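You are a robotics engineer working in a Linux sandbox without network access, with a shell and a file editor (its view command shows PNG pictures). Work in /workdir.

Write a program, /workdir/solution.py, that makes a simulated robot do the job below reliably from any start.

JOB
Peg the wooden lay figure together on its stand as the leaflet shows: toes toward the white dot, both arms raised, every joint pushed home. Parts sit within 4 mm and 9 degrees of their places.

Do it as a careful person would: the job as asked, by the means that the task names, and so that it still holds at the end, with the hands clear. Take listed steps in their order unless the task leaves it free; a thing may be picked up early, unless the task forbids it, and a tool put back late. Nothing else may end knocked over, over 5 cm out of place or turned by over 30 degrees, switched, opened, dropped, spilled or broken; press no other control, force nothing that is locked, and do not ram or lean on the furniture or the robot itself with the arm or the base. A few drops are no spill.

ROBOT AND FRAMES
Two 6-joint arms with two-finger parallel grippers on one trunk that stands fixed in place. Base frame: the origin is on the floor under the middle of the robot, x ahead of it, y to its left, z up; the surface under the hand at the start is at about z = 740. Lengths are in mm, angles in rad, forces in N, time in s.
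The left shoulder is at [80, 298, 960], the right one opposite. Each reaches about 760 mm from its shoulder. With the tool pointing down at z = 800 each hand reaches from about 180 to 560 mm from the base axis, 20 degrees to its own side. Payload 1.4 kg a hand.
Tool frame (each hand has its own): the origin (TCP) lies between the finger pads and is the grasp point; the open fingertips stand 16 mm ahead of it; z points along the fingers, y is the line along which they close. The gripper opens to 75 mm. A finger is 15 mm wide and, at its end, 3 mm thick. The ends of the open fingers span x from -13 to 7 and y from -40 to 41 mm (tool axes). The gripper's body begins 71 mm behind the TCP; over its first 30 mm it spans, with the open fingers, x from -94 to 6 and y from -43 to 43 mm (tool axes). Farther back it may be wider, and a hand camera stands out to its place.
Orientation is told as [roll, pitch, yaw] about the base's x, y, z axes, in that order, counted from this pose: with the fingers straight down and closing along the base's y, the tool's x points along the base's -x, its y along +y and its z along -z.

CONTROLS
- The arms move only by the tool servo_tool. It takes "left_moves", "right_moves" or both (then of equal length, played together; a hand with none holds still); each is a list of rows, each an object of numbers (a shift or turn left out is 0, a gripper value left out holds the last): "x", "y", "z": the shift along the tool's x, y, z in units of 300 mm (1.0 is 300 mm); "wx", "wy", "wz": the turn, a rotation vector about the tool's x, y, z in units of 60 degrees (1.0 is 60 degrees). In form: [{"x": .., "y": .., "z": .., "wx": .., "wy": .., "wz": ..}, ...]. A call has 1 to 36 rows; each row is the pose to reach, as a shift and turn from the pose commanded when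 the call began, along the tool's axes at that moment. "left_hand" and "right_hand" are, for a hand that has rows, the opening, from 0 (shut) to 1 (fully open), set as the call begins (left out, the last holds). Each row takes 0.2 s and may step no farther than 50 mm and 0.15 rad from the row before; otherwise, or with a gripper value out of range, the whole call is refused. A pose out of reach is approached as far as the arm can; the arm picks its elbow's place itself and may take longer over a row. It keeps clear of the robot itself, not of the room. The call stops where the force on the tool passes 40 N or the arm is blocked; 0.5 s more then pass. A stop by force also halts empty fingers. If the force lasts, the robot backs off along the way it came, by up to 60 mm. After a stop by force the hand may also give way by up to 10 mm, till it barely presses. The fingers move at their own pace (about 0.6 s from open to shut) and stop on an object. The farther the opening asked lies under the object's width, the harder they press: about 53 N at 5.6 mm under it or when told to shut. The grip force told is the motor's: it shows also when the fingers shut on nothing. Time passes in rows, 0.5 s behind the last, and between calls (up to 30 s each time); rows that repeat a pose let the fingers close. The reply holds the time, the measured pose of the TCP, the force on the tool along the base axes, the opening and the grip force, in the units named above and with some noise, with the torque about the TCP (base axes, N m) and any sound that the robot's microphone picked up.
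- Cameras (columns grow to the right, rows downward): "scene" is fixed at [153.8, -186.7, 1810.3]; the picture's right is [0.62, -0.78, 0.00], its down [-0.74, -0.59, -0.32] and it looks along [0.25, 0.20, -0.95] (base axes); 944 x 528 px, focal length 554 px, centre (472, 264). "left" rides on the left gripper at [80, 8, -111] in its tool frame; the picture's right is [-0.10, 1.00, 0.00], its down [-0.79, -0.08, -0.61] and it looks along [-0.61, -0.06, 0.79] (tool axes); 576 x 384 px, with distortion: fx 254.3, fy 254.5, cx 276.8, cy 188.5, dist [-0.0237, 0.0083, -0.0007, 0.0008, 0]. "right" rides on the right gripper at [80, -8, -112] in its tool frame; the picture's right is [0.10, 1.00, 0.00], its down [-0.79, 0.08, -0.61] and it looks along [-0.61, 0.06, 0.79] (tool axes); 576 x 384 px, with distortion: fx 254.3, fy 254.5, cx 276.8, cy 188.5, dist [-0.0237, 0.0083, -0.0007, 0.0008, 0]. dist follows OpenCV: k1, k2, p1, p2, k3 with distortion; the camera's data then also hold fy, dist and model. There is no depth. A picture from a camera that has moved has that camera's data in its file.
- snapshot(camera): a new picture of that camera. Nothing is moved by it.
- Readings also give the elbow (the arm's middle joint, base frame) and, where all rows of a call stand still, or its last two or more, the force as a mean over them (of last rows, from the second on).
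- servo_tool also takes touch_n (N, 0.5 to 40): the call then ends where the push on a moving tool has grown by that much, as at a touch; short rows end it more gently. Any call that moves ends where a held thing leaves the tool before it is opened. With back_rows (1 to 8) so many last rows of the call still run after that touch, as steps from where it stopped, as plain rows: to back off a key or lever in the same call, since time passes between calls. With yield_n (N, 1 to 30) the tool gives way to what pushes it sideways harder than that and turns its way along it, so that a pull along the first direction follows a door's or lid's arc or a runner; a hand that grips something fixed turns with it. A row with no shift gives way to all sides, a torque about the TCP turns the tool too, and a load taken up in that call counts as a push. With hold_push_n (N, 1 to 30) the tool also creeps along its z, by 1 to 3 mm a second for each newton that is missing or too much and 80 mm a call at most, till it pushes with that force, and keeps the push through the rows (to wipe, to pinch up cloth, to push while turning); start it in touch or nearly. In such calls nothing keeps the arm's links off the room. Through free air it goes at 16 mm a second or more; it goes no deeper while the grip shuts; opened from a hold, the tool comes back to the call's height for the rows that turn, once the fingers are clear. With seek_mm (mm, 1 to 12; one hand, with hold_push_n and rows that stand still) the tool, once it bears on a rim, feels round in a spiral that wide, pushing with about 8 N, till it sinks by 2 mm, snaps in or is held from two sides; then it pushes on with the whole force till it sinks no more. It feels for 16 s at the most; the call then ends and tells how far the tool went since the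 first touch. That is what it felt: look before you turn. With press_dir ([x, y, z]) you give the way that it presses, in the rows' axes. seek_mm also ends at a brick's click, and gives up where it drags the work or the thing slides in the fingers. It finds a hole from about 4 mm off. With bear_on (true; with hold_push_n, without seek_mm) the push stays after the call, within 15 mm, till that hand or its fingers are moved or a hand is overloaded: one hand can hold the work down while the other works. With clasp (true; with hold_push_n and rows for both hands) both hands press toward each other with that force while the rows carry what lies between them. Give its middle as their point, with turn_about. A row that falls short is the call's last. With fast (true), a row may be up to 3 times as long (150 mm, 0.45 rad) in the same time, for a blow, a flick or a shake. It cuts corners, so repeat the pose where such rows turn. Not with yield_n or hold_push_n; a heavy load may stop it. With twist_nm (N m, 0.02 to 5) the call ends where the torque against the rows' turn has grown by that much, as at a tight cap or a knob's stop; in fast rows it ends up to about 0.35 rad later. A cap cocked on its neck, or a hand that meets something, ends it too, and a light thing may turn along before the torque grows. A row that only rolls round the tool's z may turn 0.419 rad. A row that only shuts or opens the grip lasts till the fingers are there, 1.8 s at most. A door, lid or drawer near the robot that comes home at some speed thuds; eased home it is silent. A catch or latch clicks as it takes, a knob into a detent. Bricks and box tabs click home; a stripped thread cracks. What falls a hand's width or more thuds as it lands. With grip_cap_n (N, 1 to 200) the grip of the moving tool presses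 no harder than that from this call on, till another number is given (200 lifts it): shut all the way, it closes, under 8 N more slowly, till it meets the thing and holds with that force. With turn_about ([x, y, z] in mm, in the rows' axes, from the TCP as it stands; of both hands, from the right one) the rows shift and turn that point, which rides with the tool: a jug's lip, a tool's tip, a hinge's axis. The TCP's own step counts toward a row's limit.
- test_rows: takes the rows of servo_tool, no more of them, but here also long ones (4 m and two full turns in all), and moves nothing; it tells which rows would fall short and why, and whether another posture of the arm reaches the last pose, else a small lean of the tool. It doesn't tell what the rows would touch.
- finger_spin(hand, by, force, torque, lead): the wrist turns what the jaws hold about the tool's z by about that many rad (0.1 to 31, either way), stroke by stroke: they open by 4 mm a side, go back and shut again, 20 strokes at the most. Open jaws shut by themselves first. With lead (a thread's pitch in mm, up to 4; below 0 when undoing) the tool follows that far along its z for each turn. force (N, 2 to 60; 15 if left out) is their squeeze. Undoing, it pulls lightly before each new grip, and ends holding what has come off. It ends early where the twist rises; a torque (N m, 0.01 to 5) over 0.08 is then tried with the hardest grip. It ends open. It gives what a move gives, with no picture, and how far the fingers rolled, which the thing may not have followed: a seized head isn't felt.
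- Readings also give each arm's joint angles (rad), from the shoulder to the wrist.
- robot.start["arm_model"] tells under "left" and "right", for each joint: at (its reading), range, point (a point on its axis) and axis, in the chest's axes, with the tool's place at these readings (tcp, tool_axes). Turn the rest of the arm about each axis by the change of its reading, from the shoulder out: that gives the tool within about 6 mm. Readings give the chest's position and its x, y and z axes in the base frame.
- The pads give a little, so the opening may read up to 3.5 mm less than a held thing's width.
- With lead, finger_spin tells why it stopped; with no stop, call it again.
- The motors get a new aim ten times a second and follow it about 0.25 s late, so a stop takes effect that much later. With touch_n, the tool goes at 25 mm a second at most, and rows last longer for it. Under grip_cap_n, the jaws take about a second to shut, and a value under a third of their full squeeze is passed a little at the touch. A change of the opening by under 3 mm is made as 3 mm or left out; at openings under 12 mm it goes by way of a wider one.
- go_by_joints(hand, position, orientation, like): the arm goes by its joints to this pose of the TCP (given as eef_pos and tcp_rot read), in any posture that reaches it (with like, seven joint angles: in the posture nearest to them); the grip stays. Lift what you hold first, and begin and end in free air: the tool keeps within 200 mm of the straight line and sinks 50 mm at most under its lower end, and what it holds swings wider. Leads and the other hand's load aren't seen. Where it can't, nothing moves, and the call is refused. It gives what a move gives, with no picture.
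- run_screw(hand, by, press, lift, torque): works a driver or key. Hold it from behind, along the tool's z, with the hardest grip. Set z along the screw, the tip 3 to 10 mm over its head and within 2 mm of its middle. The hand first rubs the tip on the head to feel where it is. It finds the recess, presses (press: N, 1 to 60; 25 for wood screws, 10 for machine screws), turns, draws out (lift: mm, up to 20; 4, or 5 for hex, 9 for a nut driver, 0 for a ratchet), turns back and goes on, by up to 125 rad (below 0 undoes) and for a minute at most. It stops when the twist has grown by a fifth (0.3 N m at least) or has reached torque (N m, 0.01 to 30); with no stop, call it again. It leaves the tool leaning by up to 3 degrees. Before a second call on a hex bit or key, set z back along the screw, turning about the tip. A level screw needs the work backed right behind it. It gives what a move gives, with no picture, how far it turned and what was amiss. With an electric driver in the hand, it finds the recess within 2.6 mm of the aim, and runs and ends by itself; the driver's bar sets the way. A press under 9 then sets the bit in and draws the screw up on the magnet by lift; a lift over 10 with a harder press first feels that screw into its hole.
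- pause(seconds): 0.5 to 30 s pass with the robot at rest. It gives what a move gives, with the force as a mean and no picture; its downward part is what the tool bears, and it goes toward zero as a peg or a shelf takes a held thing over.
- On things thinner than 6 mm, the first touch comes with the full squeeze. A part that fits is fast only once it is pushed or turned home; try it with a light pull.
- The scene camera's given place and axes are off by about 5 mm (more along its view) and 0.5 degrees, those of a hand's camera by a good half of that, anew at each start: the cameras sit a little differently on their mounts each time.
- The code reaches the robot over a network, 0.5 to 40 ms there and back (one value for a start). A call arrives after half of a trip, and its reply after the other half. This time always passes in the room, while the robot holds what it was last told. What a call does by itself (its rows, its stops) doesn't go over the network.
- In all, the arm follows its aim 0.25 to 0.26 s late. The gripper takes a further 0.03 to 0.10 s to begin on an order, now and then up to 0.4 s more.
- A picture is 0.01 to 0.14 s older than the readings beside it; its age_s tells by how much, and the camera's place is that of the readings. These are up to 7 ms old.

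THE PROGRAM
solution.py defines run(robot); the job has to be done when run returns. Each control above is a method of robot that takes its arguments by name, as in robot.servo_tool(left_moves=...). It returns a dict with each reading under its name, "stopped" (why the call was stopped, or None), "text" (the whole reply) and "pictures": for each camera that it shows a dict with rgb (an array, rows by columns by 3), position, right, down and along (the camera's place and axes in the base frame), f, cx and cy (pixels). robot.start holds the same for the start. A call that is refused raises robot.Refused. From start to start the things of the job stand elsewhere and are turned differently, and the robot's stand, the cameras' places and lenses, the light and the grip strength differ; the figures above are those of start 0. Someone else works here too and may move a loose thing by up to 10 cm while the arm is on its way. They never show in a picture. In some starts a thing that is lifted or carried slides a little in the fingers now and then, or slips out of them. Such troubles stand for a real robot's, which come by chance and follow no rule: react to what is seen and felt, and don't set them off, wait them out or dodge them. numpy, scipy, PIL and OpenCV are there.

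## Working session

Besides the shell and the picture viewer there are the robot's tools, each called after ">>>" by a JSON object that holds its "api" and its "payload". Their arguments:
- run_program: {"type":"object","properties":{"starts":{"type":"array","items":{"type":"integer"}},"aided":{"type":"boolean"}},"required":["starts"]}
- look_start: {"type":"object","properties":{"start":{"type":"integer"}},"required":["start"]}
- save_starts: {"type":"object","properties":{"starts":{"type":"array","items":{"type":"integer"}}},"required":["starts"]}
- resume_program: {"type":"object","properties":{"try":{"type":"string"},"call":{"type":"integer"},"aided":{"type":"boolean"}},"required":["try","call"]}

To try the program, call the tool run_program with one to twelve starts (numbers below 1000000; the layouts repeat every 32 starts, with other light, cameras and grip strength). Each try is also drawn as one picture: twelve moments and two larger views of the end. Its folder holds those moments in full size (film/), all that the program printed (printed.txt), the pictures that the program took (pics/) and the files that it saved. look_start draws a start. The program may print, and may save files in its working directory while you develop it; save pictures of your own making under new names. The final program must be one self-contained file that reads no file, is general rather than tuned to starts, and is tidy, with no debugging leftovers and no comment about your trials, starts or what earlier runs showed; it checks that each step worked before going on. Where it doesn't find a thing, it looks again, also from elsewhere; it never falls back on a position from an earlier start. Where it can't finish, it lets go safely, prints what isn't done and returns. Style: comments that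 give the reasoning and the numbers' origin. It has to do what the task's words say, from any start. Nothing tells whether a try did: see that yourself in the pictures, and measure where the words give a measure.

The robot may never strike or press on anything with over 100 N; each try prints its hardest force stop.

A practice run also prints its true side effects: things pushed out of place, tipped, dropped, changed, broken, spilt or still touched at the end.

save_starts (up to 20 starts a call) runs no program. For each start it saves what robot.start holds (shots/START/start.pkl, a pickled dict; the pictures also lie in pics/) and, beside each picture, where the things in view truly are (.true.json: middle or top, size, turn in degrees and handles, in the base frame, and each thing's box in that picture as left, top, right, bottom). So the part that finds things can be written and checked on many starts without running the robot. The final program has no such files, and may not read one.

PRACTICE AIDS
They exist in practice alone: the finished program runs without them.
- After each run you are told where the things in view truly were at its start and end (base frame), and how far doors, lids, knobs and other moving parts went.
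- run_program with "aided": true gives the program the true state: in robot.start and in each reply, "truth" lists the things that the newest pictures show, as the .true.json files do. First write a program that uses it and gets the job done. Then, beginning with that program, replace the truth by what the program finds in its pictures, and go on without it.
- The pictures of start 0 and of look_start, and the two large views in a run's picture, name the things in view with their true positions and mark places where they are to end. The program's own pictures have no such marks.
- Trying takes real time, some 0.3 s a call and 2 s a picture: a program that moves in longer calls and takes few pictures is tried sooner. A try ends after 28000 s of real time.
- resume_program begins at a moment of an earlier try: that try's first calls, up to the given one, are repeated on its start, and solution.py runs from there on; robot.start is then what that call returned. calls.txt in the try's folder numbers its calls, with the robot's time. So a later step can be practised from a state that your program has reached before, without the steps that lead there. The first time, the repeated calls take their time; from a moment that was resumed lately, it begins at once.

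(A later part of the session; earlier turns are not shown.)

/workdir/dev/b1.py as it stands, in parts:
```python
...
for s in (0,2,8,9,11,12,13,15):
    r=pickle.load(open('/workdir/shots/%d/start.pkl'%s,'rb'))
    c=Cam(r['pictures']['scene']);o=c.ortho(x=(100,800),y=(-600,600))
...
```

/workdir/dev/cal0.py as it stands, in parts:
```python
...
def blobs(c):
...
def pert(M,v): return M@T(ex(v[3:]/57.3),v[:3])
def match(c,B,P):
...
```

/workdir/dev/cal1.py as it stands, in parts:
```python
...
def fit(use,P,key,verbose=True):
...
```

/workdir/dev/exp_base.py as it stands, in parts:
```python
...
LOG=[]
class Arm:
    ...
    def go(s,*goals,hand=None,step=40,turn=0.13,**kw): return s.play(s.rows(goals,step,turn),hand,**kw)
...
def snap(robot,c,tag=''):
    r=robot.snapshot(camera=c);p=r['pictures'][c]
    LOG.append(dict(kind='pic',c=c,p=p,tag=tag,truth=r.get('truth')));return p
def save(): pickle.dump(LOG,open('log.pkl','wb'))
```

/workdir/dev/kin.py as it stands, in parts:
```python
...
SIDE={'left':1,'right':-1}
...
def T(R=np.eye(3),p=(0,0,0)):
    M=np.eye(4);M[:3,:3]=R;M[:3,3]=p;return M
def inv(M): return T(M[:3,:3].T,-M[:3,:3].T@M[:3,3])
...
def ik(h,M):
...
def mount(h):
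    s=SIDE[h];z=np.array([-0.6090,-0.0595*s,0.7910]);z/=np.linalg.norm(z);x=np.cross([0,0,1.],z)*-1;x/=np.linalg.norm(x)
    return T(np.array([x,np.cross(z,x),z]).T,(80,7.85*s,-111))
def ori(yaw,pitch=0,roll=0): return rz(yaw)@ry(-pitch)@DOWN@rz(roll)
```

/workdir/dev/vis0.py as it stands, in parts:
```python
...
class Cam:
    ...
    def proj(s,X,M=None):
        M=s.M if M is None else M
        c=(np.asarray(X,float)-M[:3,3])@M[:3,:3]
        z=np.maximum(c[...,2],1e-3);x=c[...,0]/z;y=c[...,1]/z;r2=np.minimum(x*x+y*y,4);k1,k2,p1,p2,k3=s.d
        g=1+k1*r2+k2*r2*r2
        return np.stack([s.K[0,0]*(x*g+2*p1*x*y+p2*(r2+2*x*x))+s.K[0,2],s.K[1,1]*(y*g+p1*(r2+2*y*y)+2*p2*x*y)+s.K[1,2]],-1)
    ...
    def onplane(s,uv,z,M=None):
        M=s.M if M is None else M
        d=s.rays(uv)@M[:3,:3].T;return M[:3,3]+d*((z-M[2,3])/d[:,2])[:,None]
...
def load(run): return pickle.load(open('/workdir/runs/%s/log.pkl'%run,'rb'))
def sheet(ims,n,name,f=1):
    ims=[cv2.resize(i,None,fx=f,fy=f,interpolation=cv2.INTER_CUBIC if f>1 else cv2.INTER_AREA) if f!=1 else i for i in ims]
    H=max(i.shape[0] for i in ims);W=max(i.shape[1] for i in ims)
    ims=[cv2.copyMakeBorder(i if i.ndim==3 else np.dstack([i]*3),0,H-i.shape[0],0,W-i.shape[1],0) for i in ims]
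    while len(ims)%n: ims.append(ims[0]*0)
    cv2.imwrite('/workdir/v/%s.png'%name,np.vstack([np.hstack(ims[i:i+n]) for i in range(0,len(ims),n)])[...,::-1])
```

```bash
cd /workdir/dev; export OMP_NUM_THREADS=1 OPENBLAS_NUM_THREADS=1; cat > cal2.py <<'E'
from cal1 import *
P=np.load('P.npy')
for k in keys: fit(['off','mt','base','comp','back'],P,k,2)
for use in (['off','mt','back'],['tool','mt','back'],['off','mt','back','tool','base','comp','bsg','sin']):
    print(use)
    for k in keys: fit(use,P,k,1)
E
time python3 cal2.py
```

```text
('003_start0', 'left') med 0.27 p90 0.86 {'off': [-0.27, -1.05, 1.82, -0.45, -0.49, -3.37], 'mt': [-1.11, -3.54, 8.46, 0.06, 0.22, 0.12], 'base': [-0.61, 1.97, 3.44, -0.02, -0.76, -0.02], 'comp': [-0.0, 0.09, -0.11, 0.99, 1.9, 0.0], 'back': [-0.01, -0.08, -0.07, -0.05, -0.09, -0.1]}
('003_start0', 'right') med 0.27 p90 0.99 {'off': [0.3, 0.79, 1.52, 2.16, 1.35, -1.09], 'mt': [-1.26, 3.89, 1.14, 0.29, -0.02, -0.01], 'base': [9.96, 0.33, -1.23, -0.37, -0.75, 0.02], 'comp': [0.0, 0.0, -0.12, 0.4, -0.39, -0.0], 'back': [0.18, 0.0, 0.02, -0.04, -0.17, -0.06]}
('003_start32', 'left') med 0.47 p90 1.65 {'off': [0.2, -0.31, 1.47, -1.36, -0.42, -3.24], 'mt': [1.08, -3.32, 4.11, 0.11, 0.08, -0.04], 'base': [-2.94, -1.17, 9.08, -0.18, -0.51, 0.01], 'comp': [0.0, 0.05, 0.03, 1.14, 1.2, 0.0], 'back': [-0.03, -0.06, -0.04, -0.15, -0.1, -0.19]}
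('003_start32', 'right') med 0.47 p90 1.60 {'off': [0.57, 2.68, 0.47, 1.13, 1.81, -0.4], 'mt': [-1.16, -2.69, -3.7, -0.11, 0.08, 0.09], 'base': [6.18, -1.13, 15.22, -0.25, -0.8, 0.04], 'comp': [-0.0, -0.07, 0.19, 0.14, 1.99, 0.0], 'back': [-0.12, -0.24, -0.08, -0.19, -0.17, -0.08]}
('003_start64', 'left') med 0.39 p90 0.89 {'off': [-0.15, -0.5, 1.86, -0.6, -0.31, -3.56], 'mt': [2.59, -0.42, 5.25, 0.24, 0.19, 0.0], 'base': [-0.82, 0.96, -0.68, -0.02, -0.97, -0.01], 'comp': [0.0, 0.07, -0.18, 0.96, 0.58, 0.0], 'back': [-0.02, -0.02, -0.02, -0.04, -0.11, -0.17]}
('003_start64', 'right') med 0.29 p90 1.00 {'off': [0.41, 1.07, -0.43, 2.8, 1.37, -0.83], 'mt': [0.29, 2.9, -9.74, -0.13, 0.14, 0.07], 'base': [8.46, -0.93, -0.26, -0.76, -0.19, 0.03], 'comp': [0.0, -0.04, 0.07, 0.22, -0.68, 0.0], 'back': [-0.09, -0.0, 0.04, -0.06, -0.1, -0.08]}
['off', 'mt', 'back']
('003_start0', 'left') med 0.41 p90 1.10 
('003_start0', 'right') med 0.76 p90 2.30 
('003_start32', 'left') med 0.53 p90 1.81 
('003_start32', 'right') med 0.83 p90 2.45 
('003_start64', 'left') med 0.52 p90 1.19 
('003_start64', 'right') med 0.73 p90 2.03 
['tool', 'mt', 'back']
('003_start0', 'left') med 0.90 p90 2.34 
('003_start0', 'right') med 2.78 p90 12.52 
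('003_start32', 'left') med 0.97 p90 3.29 
('003_start32', 'right') med 3.42 p90 11.38 
('003_start64', 'left') med 0.65 p90 2.70 
('003_start64', 'right') med 2.59 p90 12.13 
['off', 'mt', 'back', 'tool', 'base', 'comp', 'bsg', 'sin']
('003_start0', 'left') med 0.26 p90 0.71 
('003_start0', 'right') med 0.27 p90 0.90 
('003_start32', 'left') med 0.44 p90 1.34 
('003_start32', 'right') med 0.40 p90 1.47 
('003_start64', 'left') med 0.30 p90 0.71 
('003_start64', 'right') med 0.27 p90 0.87 
real	0m40.030s
user	0m39.659s
sys	0m0.106s
```

```bash
cd /workdir; cat >> dev/exp_base.py <<'E'
def view_pose(h,target,dist,az,el,alpha=0.33):
    R=ori(az,np.radians(52.3)-el+alpha)
    d=np.array([np.cos(az)*np.cos(el),np.sin(az)*np.cos(el),-np.sin(el)])
    return T(R,np.array(target)-dist*d-R@mount(h)[:3,3])
def up(M,z=965): return T(M[:3,:3],[M[0,3],M[1,3],max(M[2,3],z)])
def pause(robot,t):
    r=robot.pause(seconds=t);LOG.append(dict(kind='pause',r={k:v for k,v in r.items() if k!='pictures'}));return r
def survey(robot,h,a,n=7,seed=1):
    rng=np.random.default_rng(seed);s=SIDE[h];k=0
    while k<n:
        p=np.array([rng.uniform(250,450),rng.uniform(100,400) if s>0 else rng.uniform(-300,-20),rng.uniform(965,1020)])
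        az=np.arctan2(p[1]-300*s,p[0]-60)
        G=T(ori(az+rng.uniform(-.5,.5),rng.uniform(-.1,.6),rng.uniform(-.8,.8)*(k%2)),p);q=ik(h,G)
        if q is None or q[2]<0.6: continue
        C=G@mount(h);c=C[:3,3]+C[:3,:3]@[0,-0.4,1]*(751-C[2,3])/(C[:3,:3]@[0,-0.4,1])[2]
        if not(330<c[0]<520 and -150<c[1]<300): continue
        a.go(G);pause(robot,.5);snap(robot,h,'survey');k+=1
E
cat > dev/e2.py <<'E'
def run(robot):
    LOG.append(dict(kind='start',r=robot.start))
    A={h:Arm(robot,h) for h in SIDE};L,R=A['left'],A['right']
    z=round(robot.start['pictures']['scene']['position'][2])
    for h in SIDE:
        survey(robot,h,A[h]);A[h].go(T(ori(0),[280,SIDE[h]*380,1000]))
    if z==1810:
        for t in robot.start['truth']:
            c=np.array(t['centre']);h='left' if c[1]>80 else 'right';a=A[h]
            if abs(c[1]-78)<110 and c[0]>380: continue
            az0=np.arctan2(c[1]-300*SIDE[h],c[0]-60)
            for da in (-.6,.6):
                for el in np.radians([25,32,40,48,56,64,72]):
                    G=view_pose(h,c,125,az0+da,el,.36)
                    if G[2,3]>t['foot_top_z'][1]+28 and G[2,3]>848 and (G@mount(h))[2,3]>860 and ik(h,G) is not None and ik(h,up(G,900)) is not None and np.hypot(G[0,3]-511,G[1,3]-78)>130:
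                        a.go(up(a.cmd,900),up(G,900),G) if abs(a.cmd[1,3]-78)>130 and abs(G[1,3]-78)>130 else a.go(up(a.cmd),up(G),G)
                        pause(robot,.5);snap(robot,h,t['name']);break
    else:
        G=T(ori(-.4,.5),[400,200,980]);L.go(G)
        for i in range(4): pause(robot,.5);snap(robot,'left','rest')
        for ax in (2,0,1):
            for d in [-1.5]*8+[1.5]*8:
                G=G.copy();G[ax,3]+=d;L.go(G);snap(robot,'left','step')
        L.go(T(ori(0),[280,380,1000]))
        for roll,pitch,yaw,op in ((0,0,0,1),(0,0,0,.3),(0,0,.8,1),(0,0,1.57,1),(0,0,-.8,1),(0,0,-1.4,1),(0,1.4,1.1,1)):
            G=T(ori(yaw,pitch,roll),[330,-140,960]);G[:3,3]+=G[:3,:3]@[44,0,0]
            if ik('right',G) is None: print('no',yaw);continue
            R.go(G,hand=op);c=(G@[-44,0,-70,1])[:3]
            for az,el in ((-1.45,.1),(-1.35,.15),(-1.2,.15),(-1.1,.3)):
                V=view_pose('left',c,270,az,el,.3)
                if ik('left',V) is not None: L.go(V);pause(robot,.7);snap(robot,'left','grip');snap(robot,'right','self');break
    save()
E
cat dev/kin.py dev/exp_base.py dev/e2.py > solution.py
```

```text
(no output)
```

>>> {"api": "run_program", "payload": {"starts": [0,64], "aided": true}}

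```text
start 0: the program ran to its end; ended at 44 s after 44 calls; force stops 0; side effects: none; picture: runs/004_start0/film.png
truly, at the start (base frame, mm): figure foot middle [470.0, 405.0, 767.0], turned -90.0 degrees; figure foot middle [410.0, 1.0, 767.0], turned 33.0 degrees; figure shin middle [635.0, 268.0, 777.0], turned 5.0 degrees; figure shin middle [350.0, 65.0, 788.0], turned -87.0 degrees; figure thigh middle [551.0, 342.0, 790.0], turned -38.0 degrees; figure thigh middle [331.0, -84.0, 790.0], turned 55.0 degrees; figure pelvis middle [301.0, 221.0, 775.0], turned 165.0 degrees; figure waist ball middle [500.0, -91.0, 768.0], turned -3.0 degrees; figure torso middle [339.0, 443.0, 786.0], turned -79.0 degrees; figure neck middle [575.0, 279.0, 765.0], turned -2.0 degrees; figure head middle [504.0, -266.0, 773.0], turned 149.0 degrees; figure arm middle [376.0, 272.0, 766.0], turned -177.0 degrees; figure arm middle [390.0, -234.0, 766.0], turned -118.0 degrees; figure forearm middle [396.0, 351.0, 779.0], turned -102.0 degrees; figure forearm middle [506.0, -161.0, 779.0], turned -2.0 degrees; figure hand middle [568.0, 407.0, 769.0], turned 62.0 degrees
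truly, at the end (base frame, mm): figure foot middle [470.0, 405.0, 767.0], turned -90.0 degrees; figure foot middle [410.0, 1.0, 767.0], turned 33.0 degrees; figure shin middle [635.0, 268.0, 777.0], turned 5.0 degrees; figure shin middle [350.0, 65.0, 788.0], turned -87.0 degrees; figure thigh middle [551.0, 342.0, 790.0], turned -38.0 degrees; figure thigh middle [331.0, -84.0, 790.0], turned 55.0 degrees; figure pelvis middle [301.0, 221.0, 775.0], turned 165.0 degrees; figure waist ball middle [500.0, -91.0, 768.0], turned -3.0 degrees; figure torso middle [339.0, 443.0, 786.0], turned -79.0 degrees; figure neck middle [575.0, 279.0, 765.0], turned -2.0 degrees; figure head middle [504.0, -266.0, 773.0], turned 149.0 degrees; figure arm middle [376.0, 272.0, 766.0], turned -177.0 degrees; figure arm middle [390.0, -234.0, 766.0], turned -118.0 degrees; figure forearm middle [396.0, 351.0, 779.0], turned -102.0 degrees; figure forearm middle [506.0, -161.0, 779.0], turned -2.0 degrees; figure hand middle [568.0, 407.0, 769.0], turned 62.0 degrees

start 64: the program ran to its end; ended at 125 s after 185 calls; force stops 0; side effects: none; picture: runs/004_start64/film.png
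truly, at the start (base frame, mm): figure foot middle [470.0, 405.0, 767.0], turned -90.0 degrees; figure foot middle [410.0, 1.0, 767.0], turned 33.0 degrees; figure shin middle [635.0, 268.0, 777.0], turned 5.0 degrees; figure shin middle [350.0, 65.0, 788.0], turned -87.0 degrees; figure thigh middle [551.0, 342.0, 790.0], turned -38.0 degrees; figure thigh middle [331.0, -84.0, 790.0], turned 55.0 degrees; figure pelvis middle [301.0, 221.0, 775.0], turned 165.0 degrees; figure waist ball middle [500.0, -91.0, 768.0], turned -3.0 degrees; figure torso middle [339.0, 443.0, 786.0], turned -79.0 degrees; figure neck middle [575.0, 279.0, 765.0], turned -2.0 degrees; figure head middle [504.0, -266.0, 773.0], turned 149.0 degrees; figure arm middle [376.0, 272.0, 766.0], turned -177.0 degrees; figure arm middle [390.0, -234.0, 766.0], turned -118.0 degrees; figure forearm middle [396.0, 351.0, 779.0], turned -102.0 degrees; figure forearm middle [506.0, -161.0, 779.0], turned -2.0 degrees; figure hand middle [568.0, 407.0, 769.0], turned 62.0 degrees
truly, at the end (base frame, mm): figure foot middle [470.0, 405.0, 767.0], turned -90.0 degrees; figure foot middle [410.0, 1.0, 767.0], turned 33.0 degrees; figure shin middle [635.0, 268.0, 777.0], turned 5.0 degrees; figure shin middle [350.0, 65.0, 788.0], turned -87.0 degrees; figure thigh middle [551.0, 342.0, 790.0], turned -38.0 degrees; figure thigh middle [331.0, -84.0, 790.0], turned 55.0 degrees; figure pelvis middle [301.0, 221.0, 775.0], turned 165.0 degrees; figure waist ball middle [500.0, -91.0, 768.0], turned -3.0 degrees; figure torso middle [339.0, 443.0, 786.0], turned -79.0 degrees; figure neck middle [575.0, 279.0, 765.0], turned -2.0 degrees; figure head middle [504.0, -266.0, 773.0], turned 149.0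 degrees; figure arm middle [376.0, 272.0, 766.0], turned -177.0 degrees; figure arm middle [390.0, -234.0, 766.0], turned -118.0 degrees; figure forearm middle [396.0, 351.0, 779.0], turned -102.0 degrees; figure forearm middle [506.0, -161.0, 779.0], turned -2.0 degrees; figure hand middle [568.0, 407.0, 769.0], turned 62.0 degrees
```

```bash
cd /workdir/dev; export OMP_NUM_THREADS=1 OPENBLAS_NUM_THREADS=1; cat > a2.py <<'E'
from cal0 import *
L=load('004_start64');P=np.load('P.npy')
ref=None;n=0
for e in L:
    if e['kind']=='move': last=e
    if e['kind']=='pic' and e['tag'] in('rest','step'):
        c=Cam(e['p']);M=c.M@inv(mount('left'));q=ik('left',M);qc=ik('left',last['cmd'])
        g=cv2.cvtColor(c.rgb,cv2.COLOR_RGB2GRAY)
        if ref is None:
            B=blobs(c);m=match(c,B,P);ref=(c,g,m,q,qc,M,last['cmd']);pts=cv2.goodFeaturesToTrack(g[:150],60,.02,8);X=c.onplane(pts[:,0],760,pert(c.M,m[0]))
        p1,st,_=cv2.calcOpticalFlowPyrLK(ref[1],g,pts,None)
        d=np.median(p1[:,0]-c.proj(X,pert(c.M,ref[2][0])),0)
        n+=1
        if n<=4+16+16 : print(e['tag'],(last['cmd']-ref[6])[:3,3],(M-ref[5])[:3,3],'qc',np.degrees(qc-ref[4])[1:4],'q-qc',np.degrees(q-qc),'px',d,e['p']['age_s'])
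sheet([e['p']['rgb'] for e in L if e['kind']=='pic' and e['tag']=='grip'][:6],2,'a',1.5)
E
python3 a2.py
```

```text
rest [0. 0. 0.] [0. 0. 0.] qc [0. 0. 0.] q-qc [ 0.17 -0.19  0.05  0.62  0.12  0.63] px [-0. -0.] 0.035
rest [0. 0. 0.] [-0.   -0.   -0.01] qc [0. 0. 0.] q-qc [ 0.17 -0.19  0.04  0.62  0.13  0.63] px [-0.02 -0.03] 0.048
rest [0. 0. 0.] [-0.  0. -0.] qc [0. 0. 0.] q-qc [ 0.17 -0.19  0.04  0.62  0.13  0.63] px [0.04 0.09] 0.028
rest [0. 0. 0.] [-0.   -0.1  -0.01] qc [0. 0. 0.] q-qc [ 0.16 -0.18  0.04  0.62  0.12  0.61] px [-0.05  0.02] 0.041
step [ 0.   0.  -1.5] [ 0.57  0.24 -1.23] qc [ 0.02  0.32 -0.34] q-qc [ 0.24 -0.16 -0.02  0.58  0.13  0.6 ] px [ 0.46 -0.3 ] 0.021
step [ 0.  0. -3.] [ 0.8   0.47 -2.39] qc [ 0.03  0.65 -0.68] q-qc [ 0.29 -0.14 -0.11  0.64  0.15  0.63] px [ 0.72 -0.17] 0.044
step [ 0.   0.  -4.5] [ 0.83  0.38 -3.35] qc [ 0.05  0.97 -1.02] q-qc [ 0.27 -0.16 -0.21  0.73  0.13  0.61] px [ 0.63 -0.38] 0.034
step [ 0.  0. -6.] [ 0.41  0.26 -5.34] qc [ 0.08  1.29 -1.36] q-qc [ 0.23 -0.16 -0.13  0.73  0.12  0.6 ] px [ 0.43 -0.16] 0.024
step [ 0.   0.  -7.5] [ 0.37  0.23 -6.4 ] qc [ 0.1  1.6 -1.7] q-qc [ 0.24 -0.22 -0.14  0.75  0.14  0.59] px [ 0.34 -0.2 ] 0.048
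step [ 0.  0. -9.] [ 0.63  0.47 -7.33] qc [ 0.13  1.92 -2.05] q-qc [ 0.29 -0.22 -0.26  0.84  0.15  0.61] px [ 0.62 -0.23] 0.038
step [  0.    0.  -10.5] [ 0.43  0.34 -9.39] qc [ 0.15  2.23 -2.39] q-qc [ 0.27 -0.18 -0.2   0.82  0.16  0.6 ] px [ 0.47 -0.09] 0.051
step [  0.   0. -12.] [  0.39  -0.31 -11.33] qc [ 0.18  2.54 -2.73] q-qc [ 0.16 -0.17 -0.1   0.68  0.15  0.57] px [-0.2  -0.19] 0.041
step [  0.    0.  -10.5] [  0.78  -0.41 -11.27] qc [ 0.15  2.23 -2.39] q-qc [ 0.16 -0.12  0.2   0.25  0.15  0.56] px [-0.12 -0.18] 0.021
step [ 0.  0. -9.] [ 2.   -0.54 -9.24] qc [ 0.13  1.92 -2.05] q-qc [ 0.17 -0.13  0.18 -0.02  0.11  0.59] px [ 0.06 -0.24] 0.044
step [ 0.   0.  -7.5] [ 2.91 -0.73 -8.15] qc [ 0.1  1.6 -1.7] q-qc [ 0.19 -0.08  0.27 -0.35  0.12  0.55] px [ 0.21 -0.03] 0.034
step [ 0.  0. -6.] [ 4.15 -1.81 -5.62] qc [ 0.08  1.29 -1.36] q-qc [ 0.08 -0.06  0.13 -0.57  0.11  0.53] px [-0.47  0.02] 0.024
step [ 0.   0.  -4.5] [ 4.08 -1.84 -4.43] qc [ 0.05  0.97 -1.02] q-qc [ 0.08 -0.02  0.14 -0.56  0.15  0.53] px [-0.71 -0.22] 0.048
step [ 0.  0. -3.] [ 3.49 -1.37 -3.77] qc [ 0.03  0.65 -0.68] q-qc [ 0.11 -0.04  0.29 -0.56  0.11  0.53] px [-0.18  0.2 ] 0.038
step [ 0.   0.  -1.5] [ 4.76 -1.37 -0.96] qc [ 0.02  0.32 -0.34] q-qc [ 0.18  0.01  0.02 -0.56  0.15  0.54] px [ 0.09 -0.27] 0.028
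step [0. 0. 0.] [ 4.69 -1.67  0.42] qc [0. 0. 0.] q-qc [ 0.14  0.03  0.03 -0.57  0.15  0.54] px [-0.25 -0.1 ] 0.041
step [-1.5  0.   0. ] [ 4.14 -2.05  0.78] qc [-0.31  0.32 -0.01] q-qc [ 0.13  0.26 -0.3  -0.46  0.17  0.56] px [-0.73  0.05] 0.021
step [-3.  0.  0.] [ 2.41 -1.47  0.26] qc [-0.63  0.64 -0.02] q-qc [ 0.22  0.31 -0.28 -0.38  0.2   0.62] px [-0.61  0.19] 0.044
step [-4.5  0.   0. ] [ 1.   -1.81  0.28] qc [-0.94  0.96 -0.03] q-qc [ 0.18  0.35 -0.31 -0.38  0.21  0.58] px [-0.79 -0.07] 0.034
step [-6.  0.  0.] [-0.47 -1.37  0.4 ] qc [-1.26  1.28 -0.04] q-qc [ 0.26  0.32 -0.31 -0.36  0.25  0.62] px [-0.73 -0.07] 0.024
step [-7.5  0.   0. ] [-2.58 -1.5   0.61] qc [-1.57  1.59 -0.04] q-qc [ 0.23  0.16 -0.18 -0.38  0.29  0.62] px [-0.65  0.26] 0.048
step [-9.  0.  0.] [-4.17 -1.96 -0.3 ] qc [-1.89  1.9  -0.04] q-qc [ 0.18  0.31 -0.17 -0.39  0.32  0.57] px [-0.66  0.06] 0.038
step [-10.5   0.    0. ] [-5.94 -1.65  0.55] qc [-2.2   2.21 -0.04] q-qc [ 0.23  0.13 -0.15 -0.34  0.34  0.59] px [-0.65  0.14] 0.028
step [-12.   0.   0.] [-7.09 -2.42  0.71] qc [-2.51  2.52 -0.04] q-qc [ 0.15  0.23 -0.28 -0.34  0.38  0.54] px [-0.64 -0.08] 0.051
step [-10.5   0.    0. ] [-7.13 -2.07  0.09] qc [-2.2   2.21 -0.04] q-qc [ 0.13 -0.02  0.08 -0.34  0.35  0.45] px [-0.22 -0.14] 0.041
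step [-9.  0.  0.] [-6.16 -1.95  0.59] qc [-1.89  1.9  -0.04] q-qc [ 0.11 -0.22  0.2  -0.36  0.3   0.37] px [ 0.36 -0.27] 0.031
step [-7.5  0.   0. ] [-4.58 -1.9   0.5 ] qc [-1.57  1.59 -0.04] q-qc [ 0.11 -0.21  0.21 -0.39  0.26  0.3 ] px [1.06 0.01] 0.021
step [-6.  0.  0.] [-3.34 -1.91  0.39] qc [-1.26  1.28 -0.04] q-qc [ 0.1  -0.26  0.28 -0.41  0.24  0.24] px [ 1.21 -0.24] 0.044
step [-4.5  0.   0. ] [-1.7  -1.48 -0.33] qc [-0.94  0.96 -0.03] q-qc [ 0.18 -0.12  0.26 -0.37  0.25  0.2 ] px [ 1.42 -0.1 ] 0.034
step [-3.  0.  0.] [-0.14 -0.93 -0.37] qc [-0.63  0.64 -0.02] q-qc [ 0.25 -0.17  0.33 -0.43  0.21  0.17] px [ 1.4  -0.27] 0.024
step [-1.5  0.   0. ] [ 2.05 -1.46  0.13] qc [-0.31  0.32 -0.01] q-qc [ 0.19 -0.08  0.15 -0.44  0.19  0.11] px [ 1.34 -0.31] 0.048
step [0. 0. 0.] [ 3.62 -1.49  1.09] qc [0. 0. 0.] q-qc [ 0.18 -0.18  0.08 -0.38  0.16  0.06] px [ 1.4  -0.33] 0.038
```

View /workdir/v/a.png

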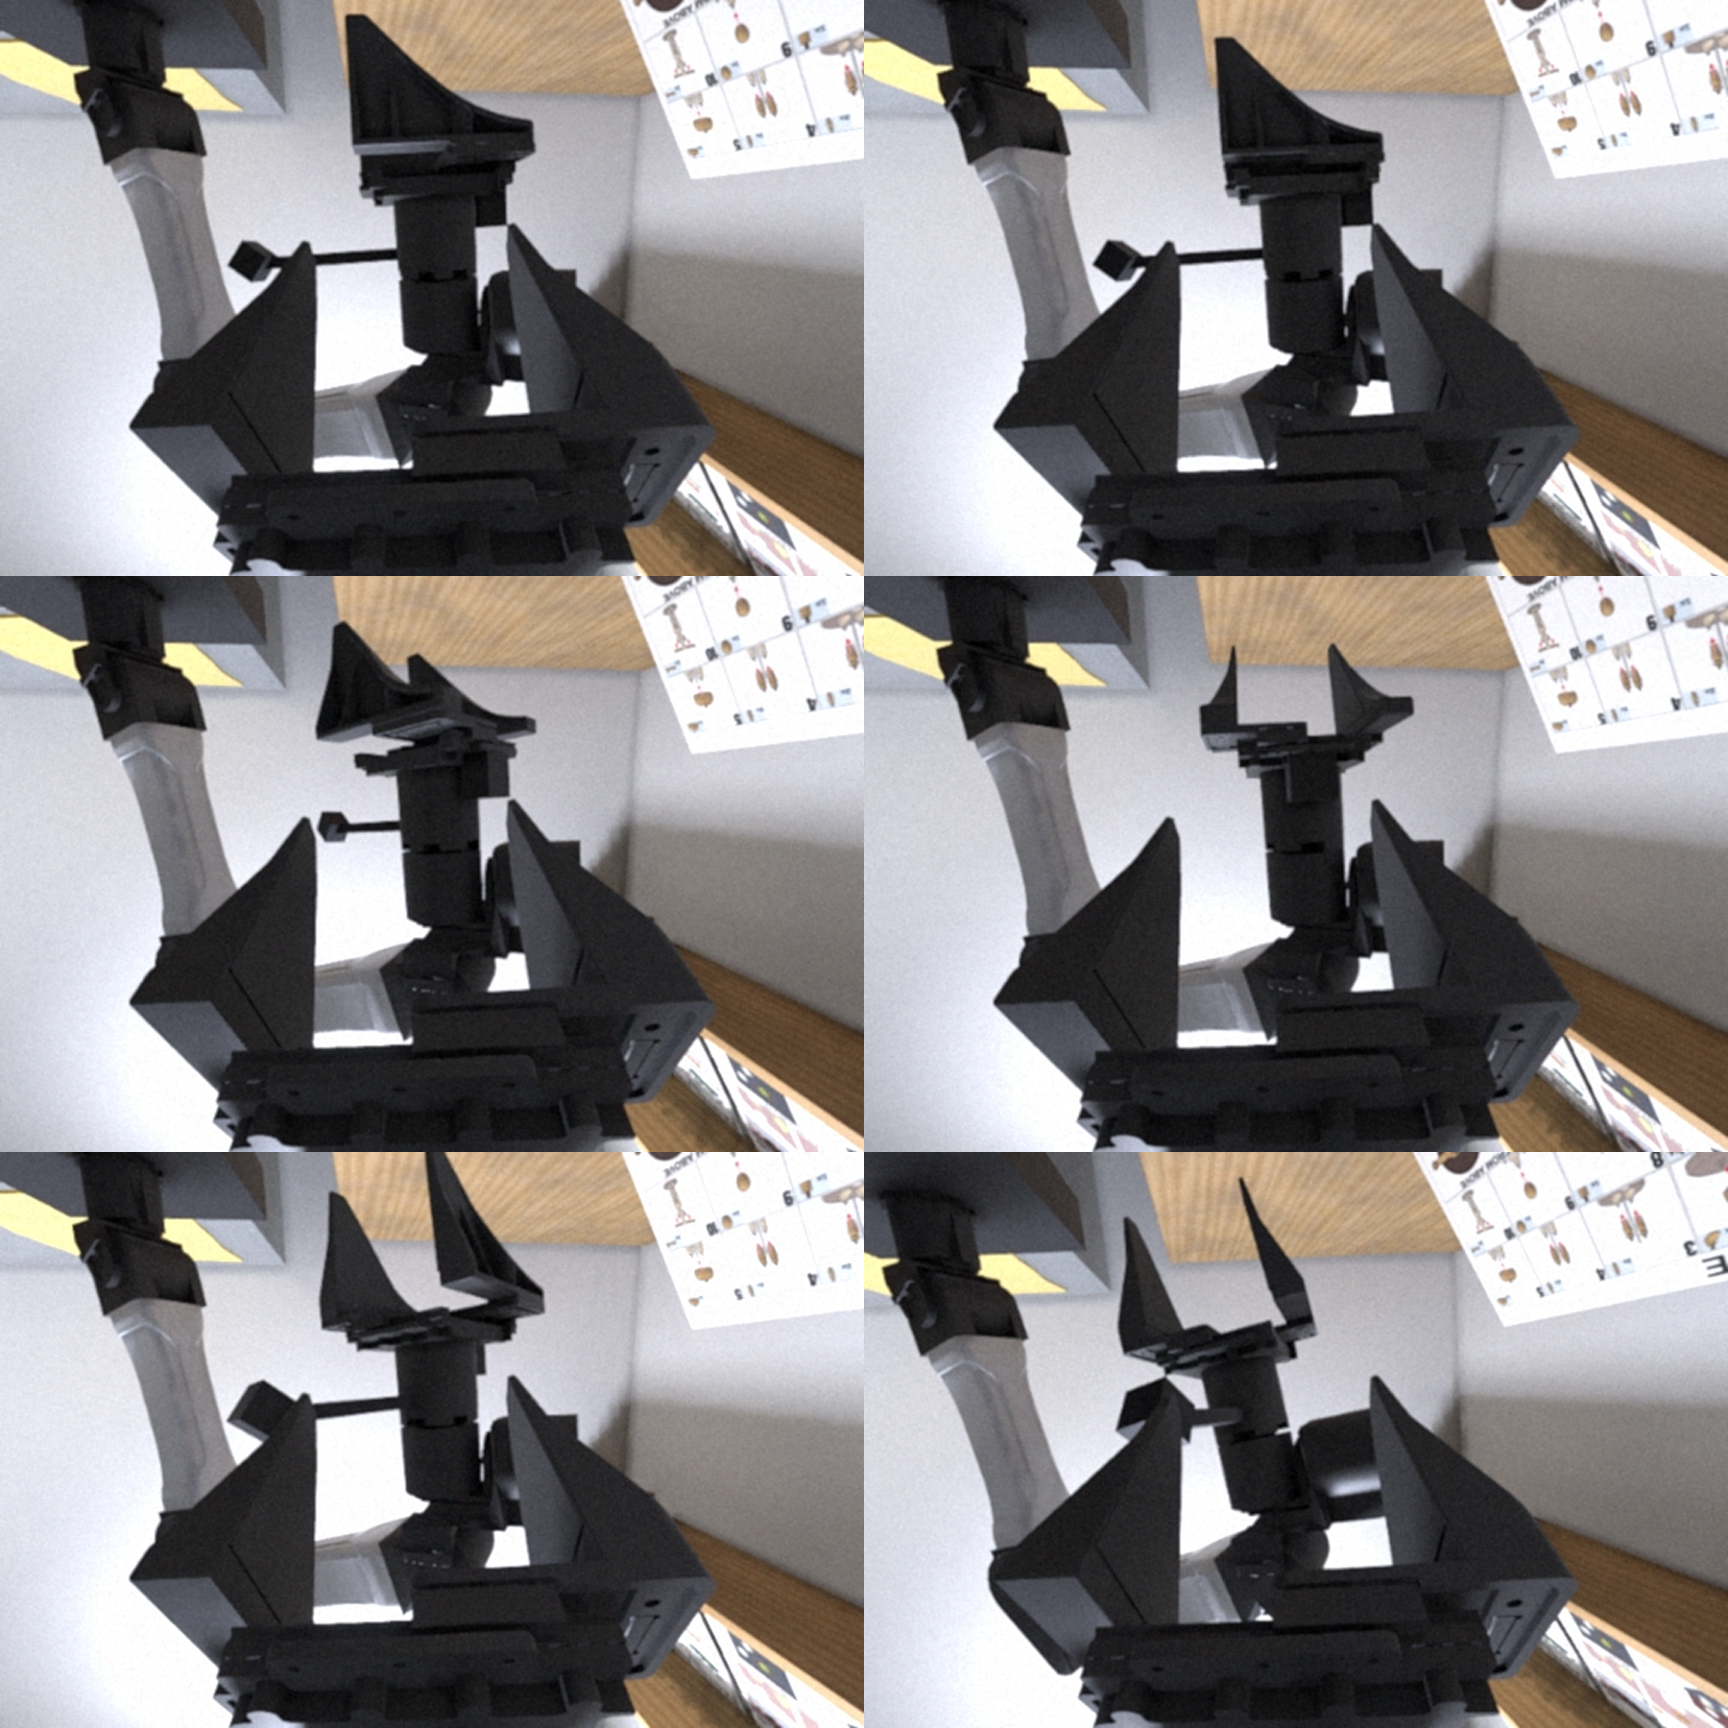

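```bash
cd /workdir
cd dev; export OMP_NUM_THREADS=1 OPENBLAS_NUM_THREADS=1; cat > f0.py <<'E'
from vis0 import *
for h in SIDE:
    ims=[]
    for s in range(16):
        g=pickle.load(open('/workdir/shots/%d/start.pkl'%s,'rb'))['pictures'][h]['rgb'].astype(np.float32);ims.append(g)
    m=np.mean(ims,0);m=(np.clip(m/160,0,1)**.7*255).astype(np.uint8)[130:384,60:520]
    m=cv2.resize(m,None,fx=3,fy=3,interpolation=cv2.INTER_CUBIC)
    for x in range(60,520,20): cv2.line(m,((x-60)*3+1,0),((x-60)*3+1,8),(255,0,0));cv2.putText(m,str(x),((x-60)*3-10,20),0,.35,(255,0,0))
    for y in range(140,384,20): cv2.line(m,(0,(y-130)*3+1),(8,(y-130)*3+1),(255,0,0));cv2.putText(m,str(y),(10,(y-130)*3+4),0,.35,(255,0,0))
    if h=='left': A=m
sheet([A,m],1,'a')
import sys;sys.path.insert(0,'..')
E
python3 f0.py
```

```text
(no output)
```

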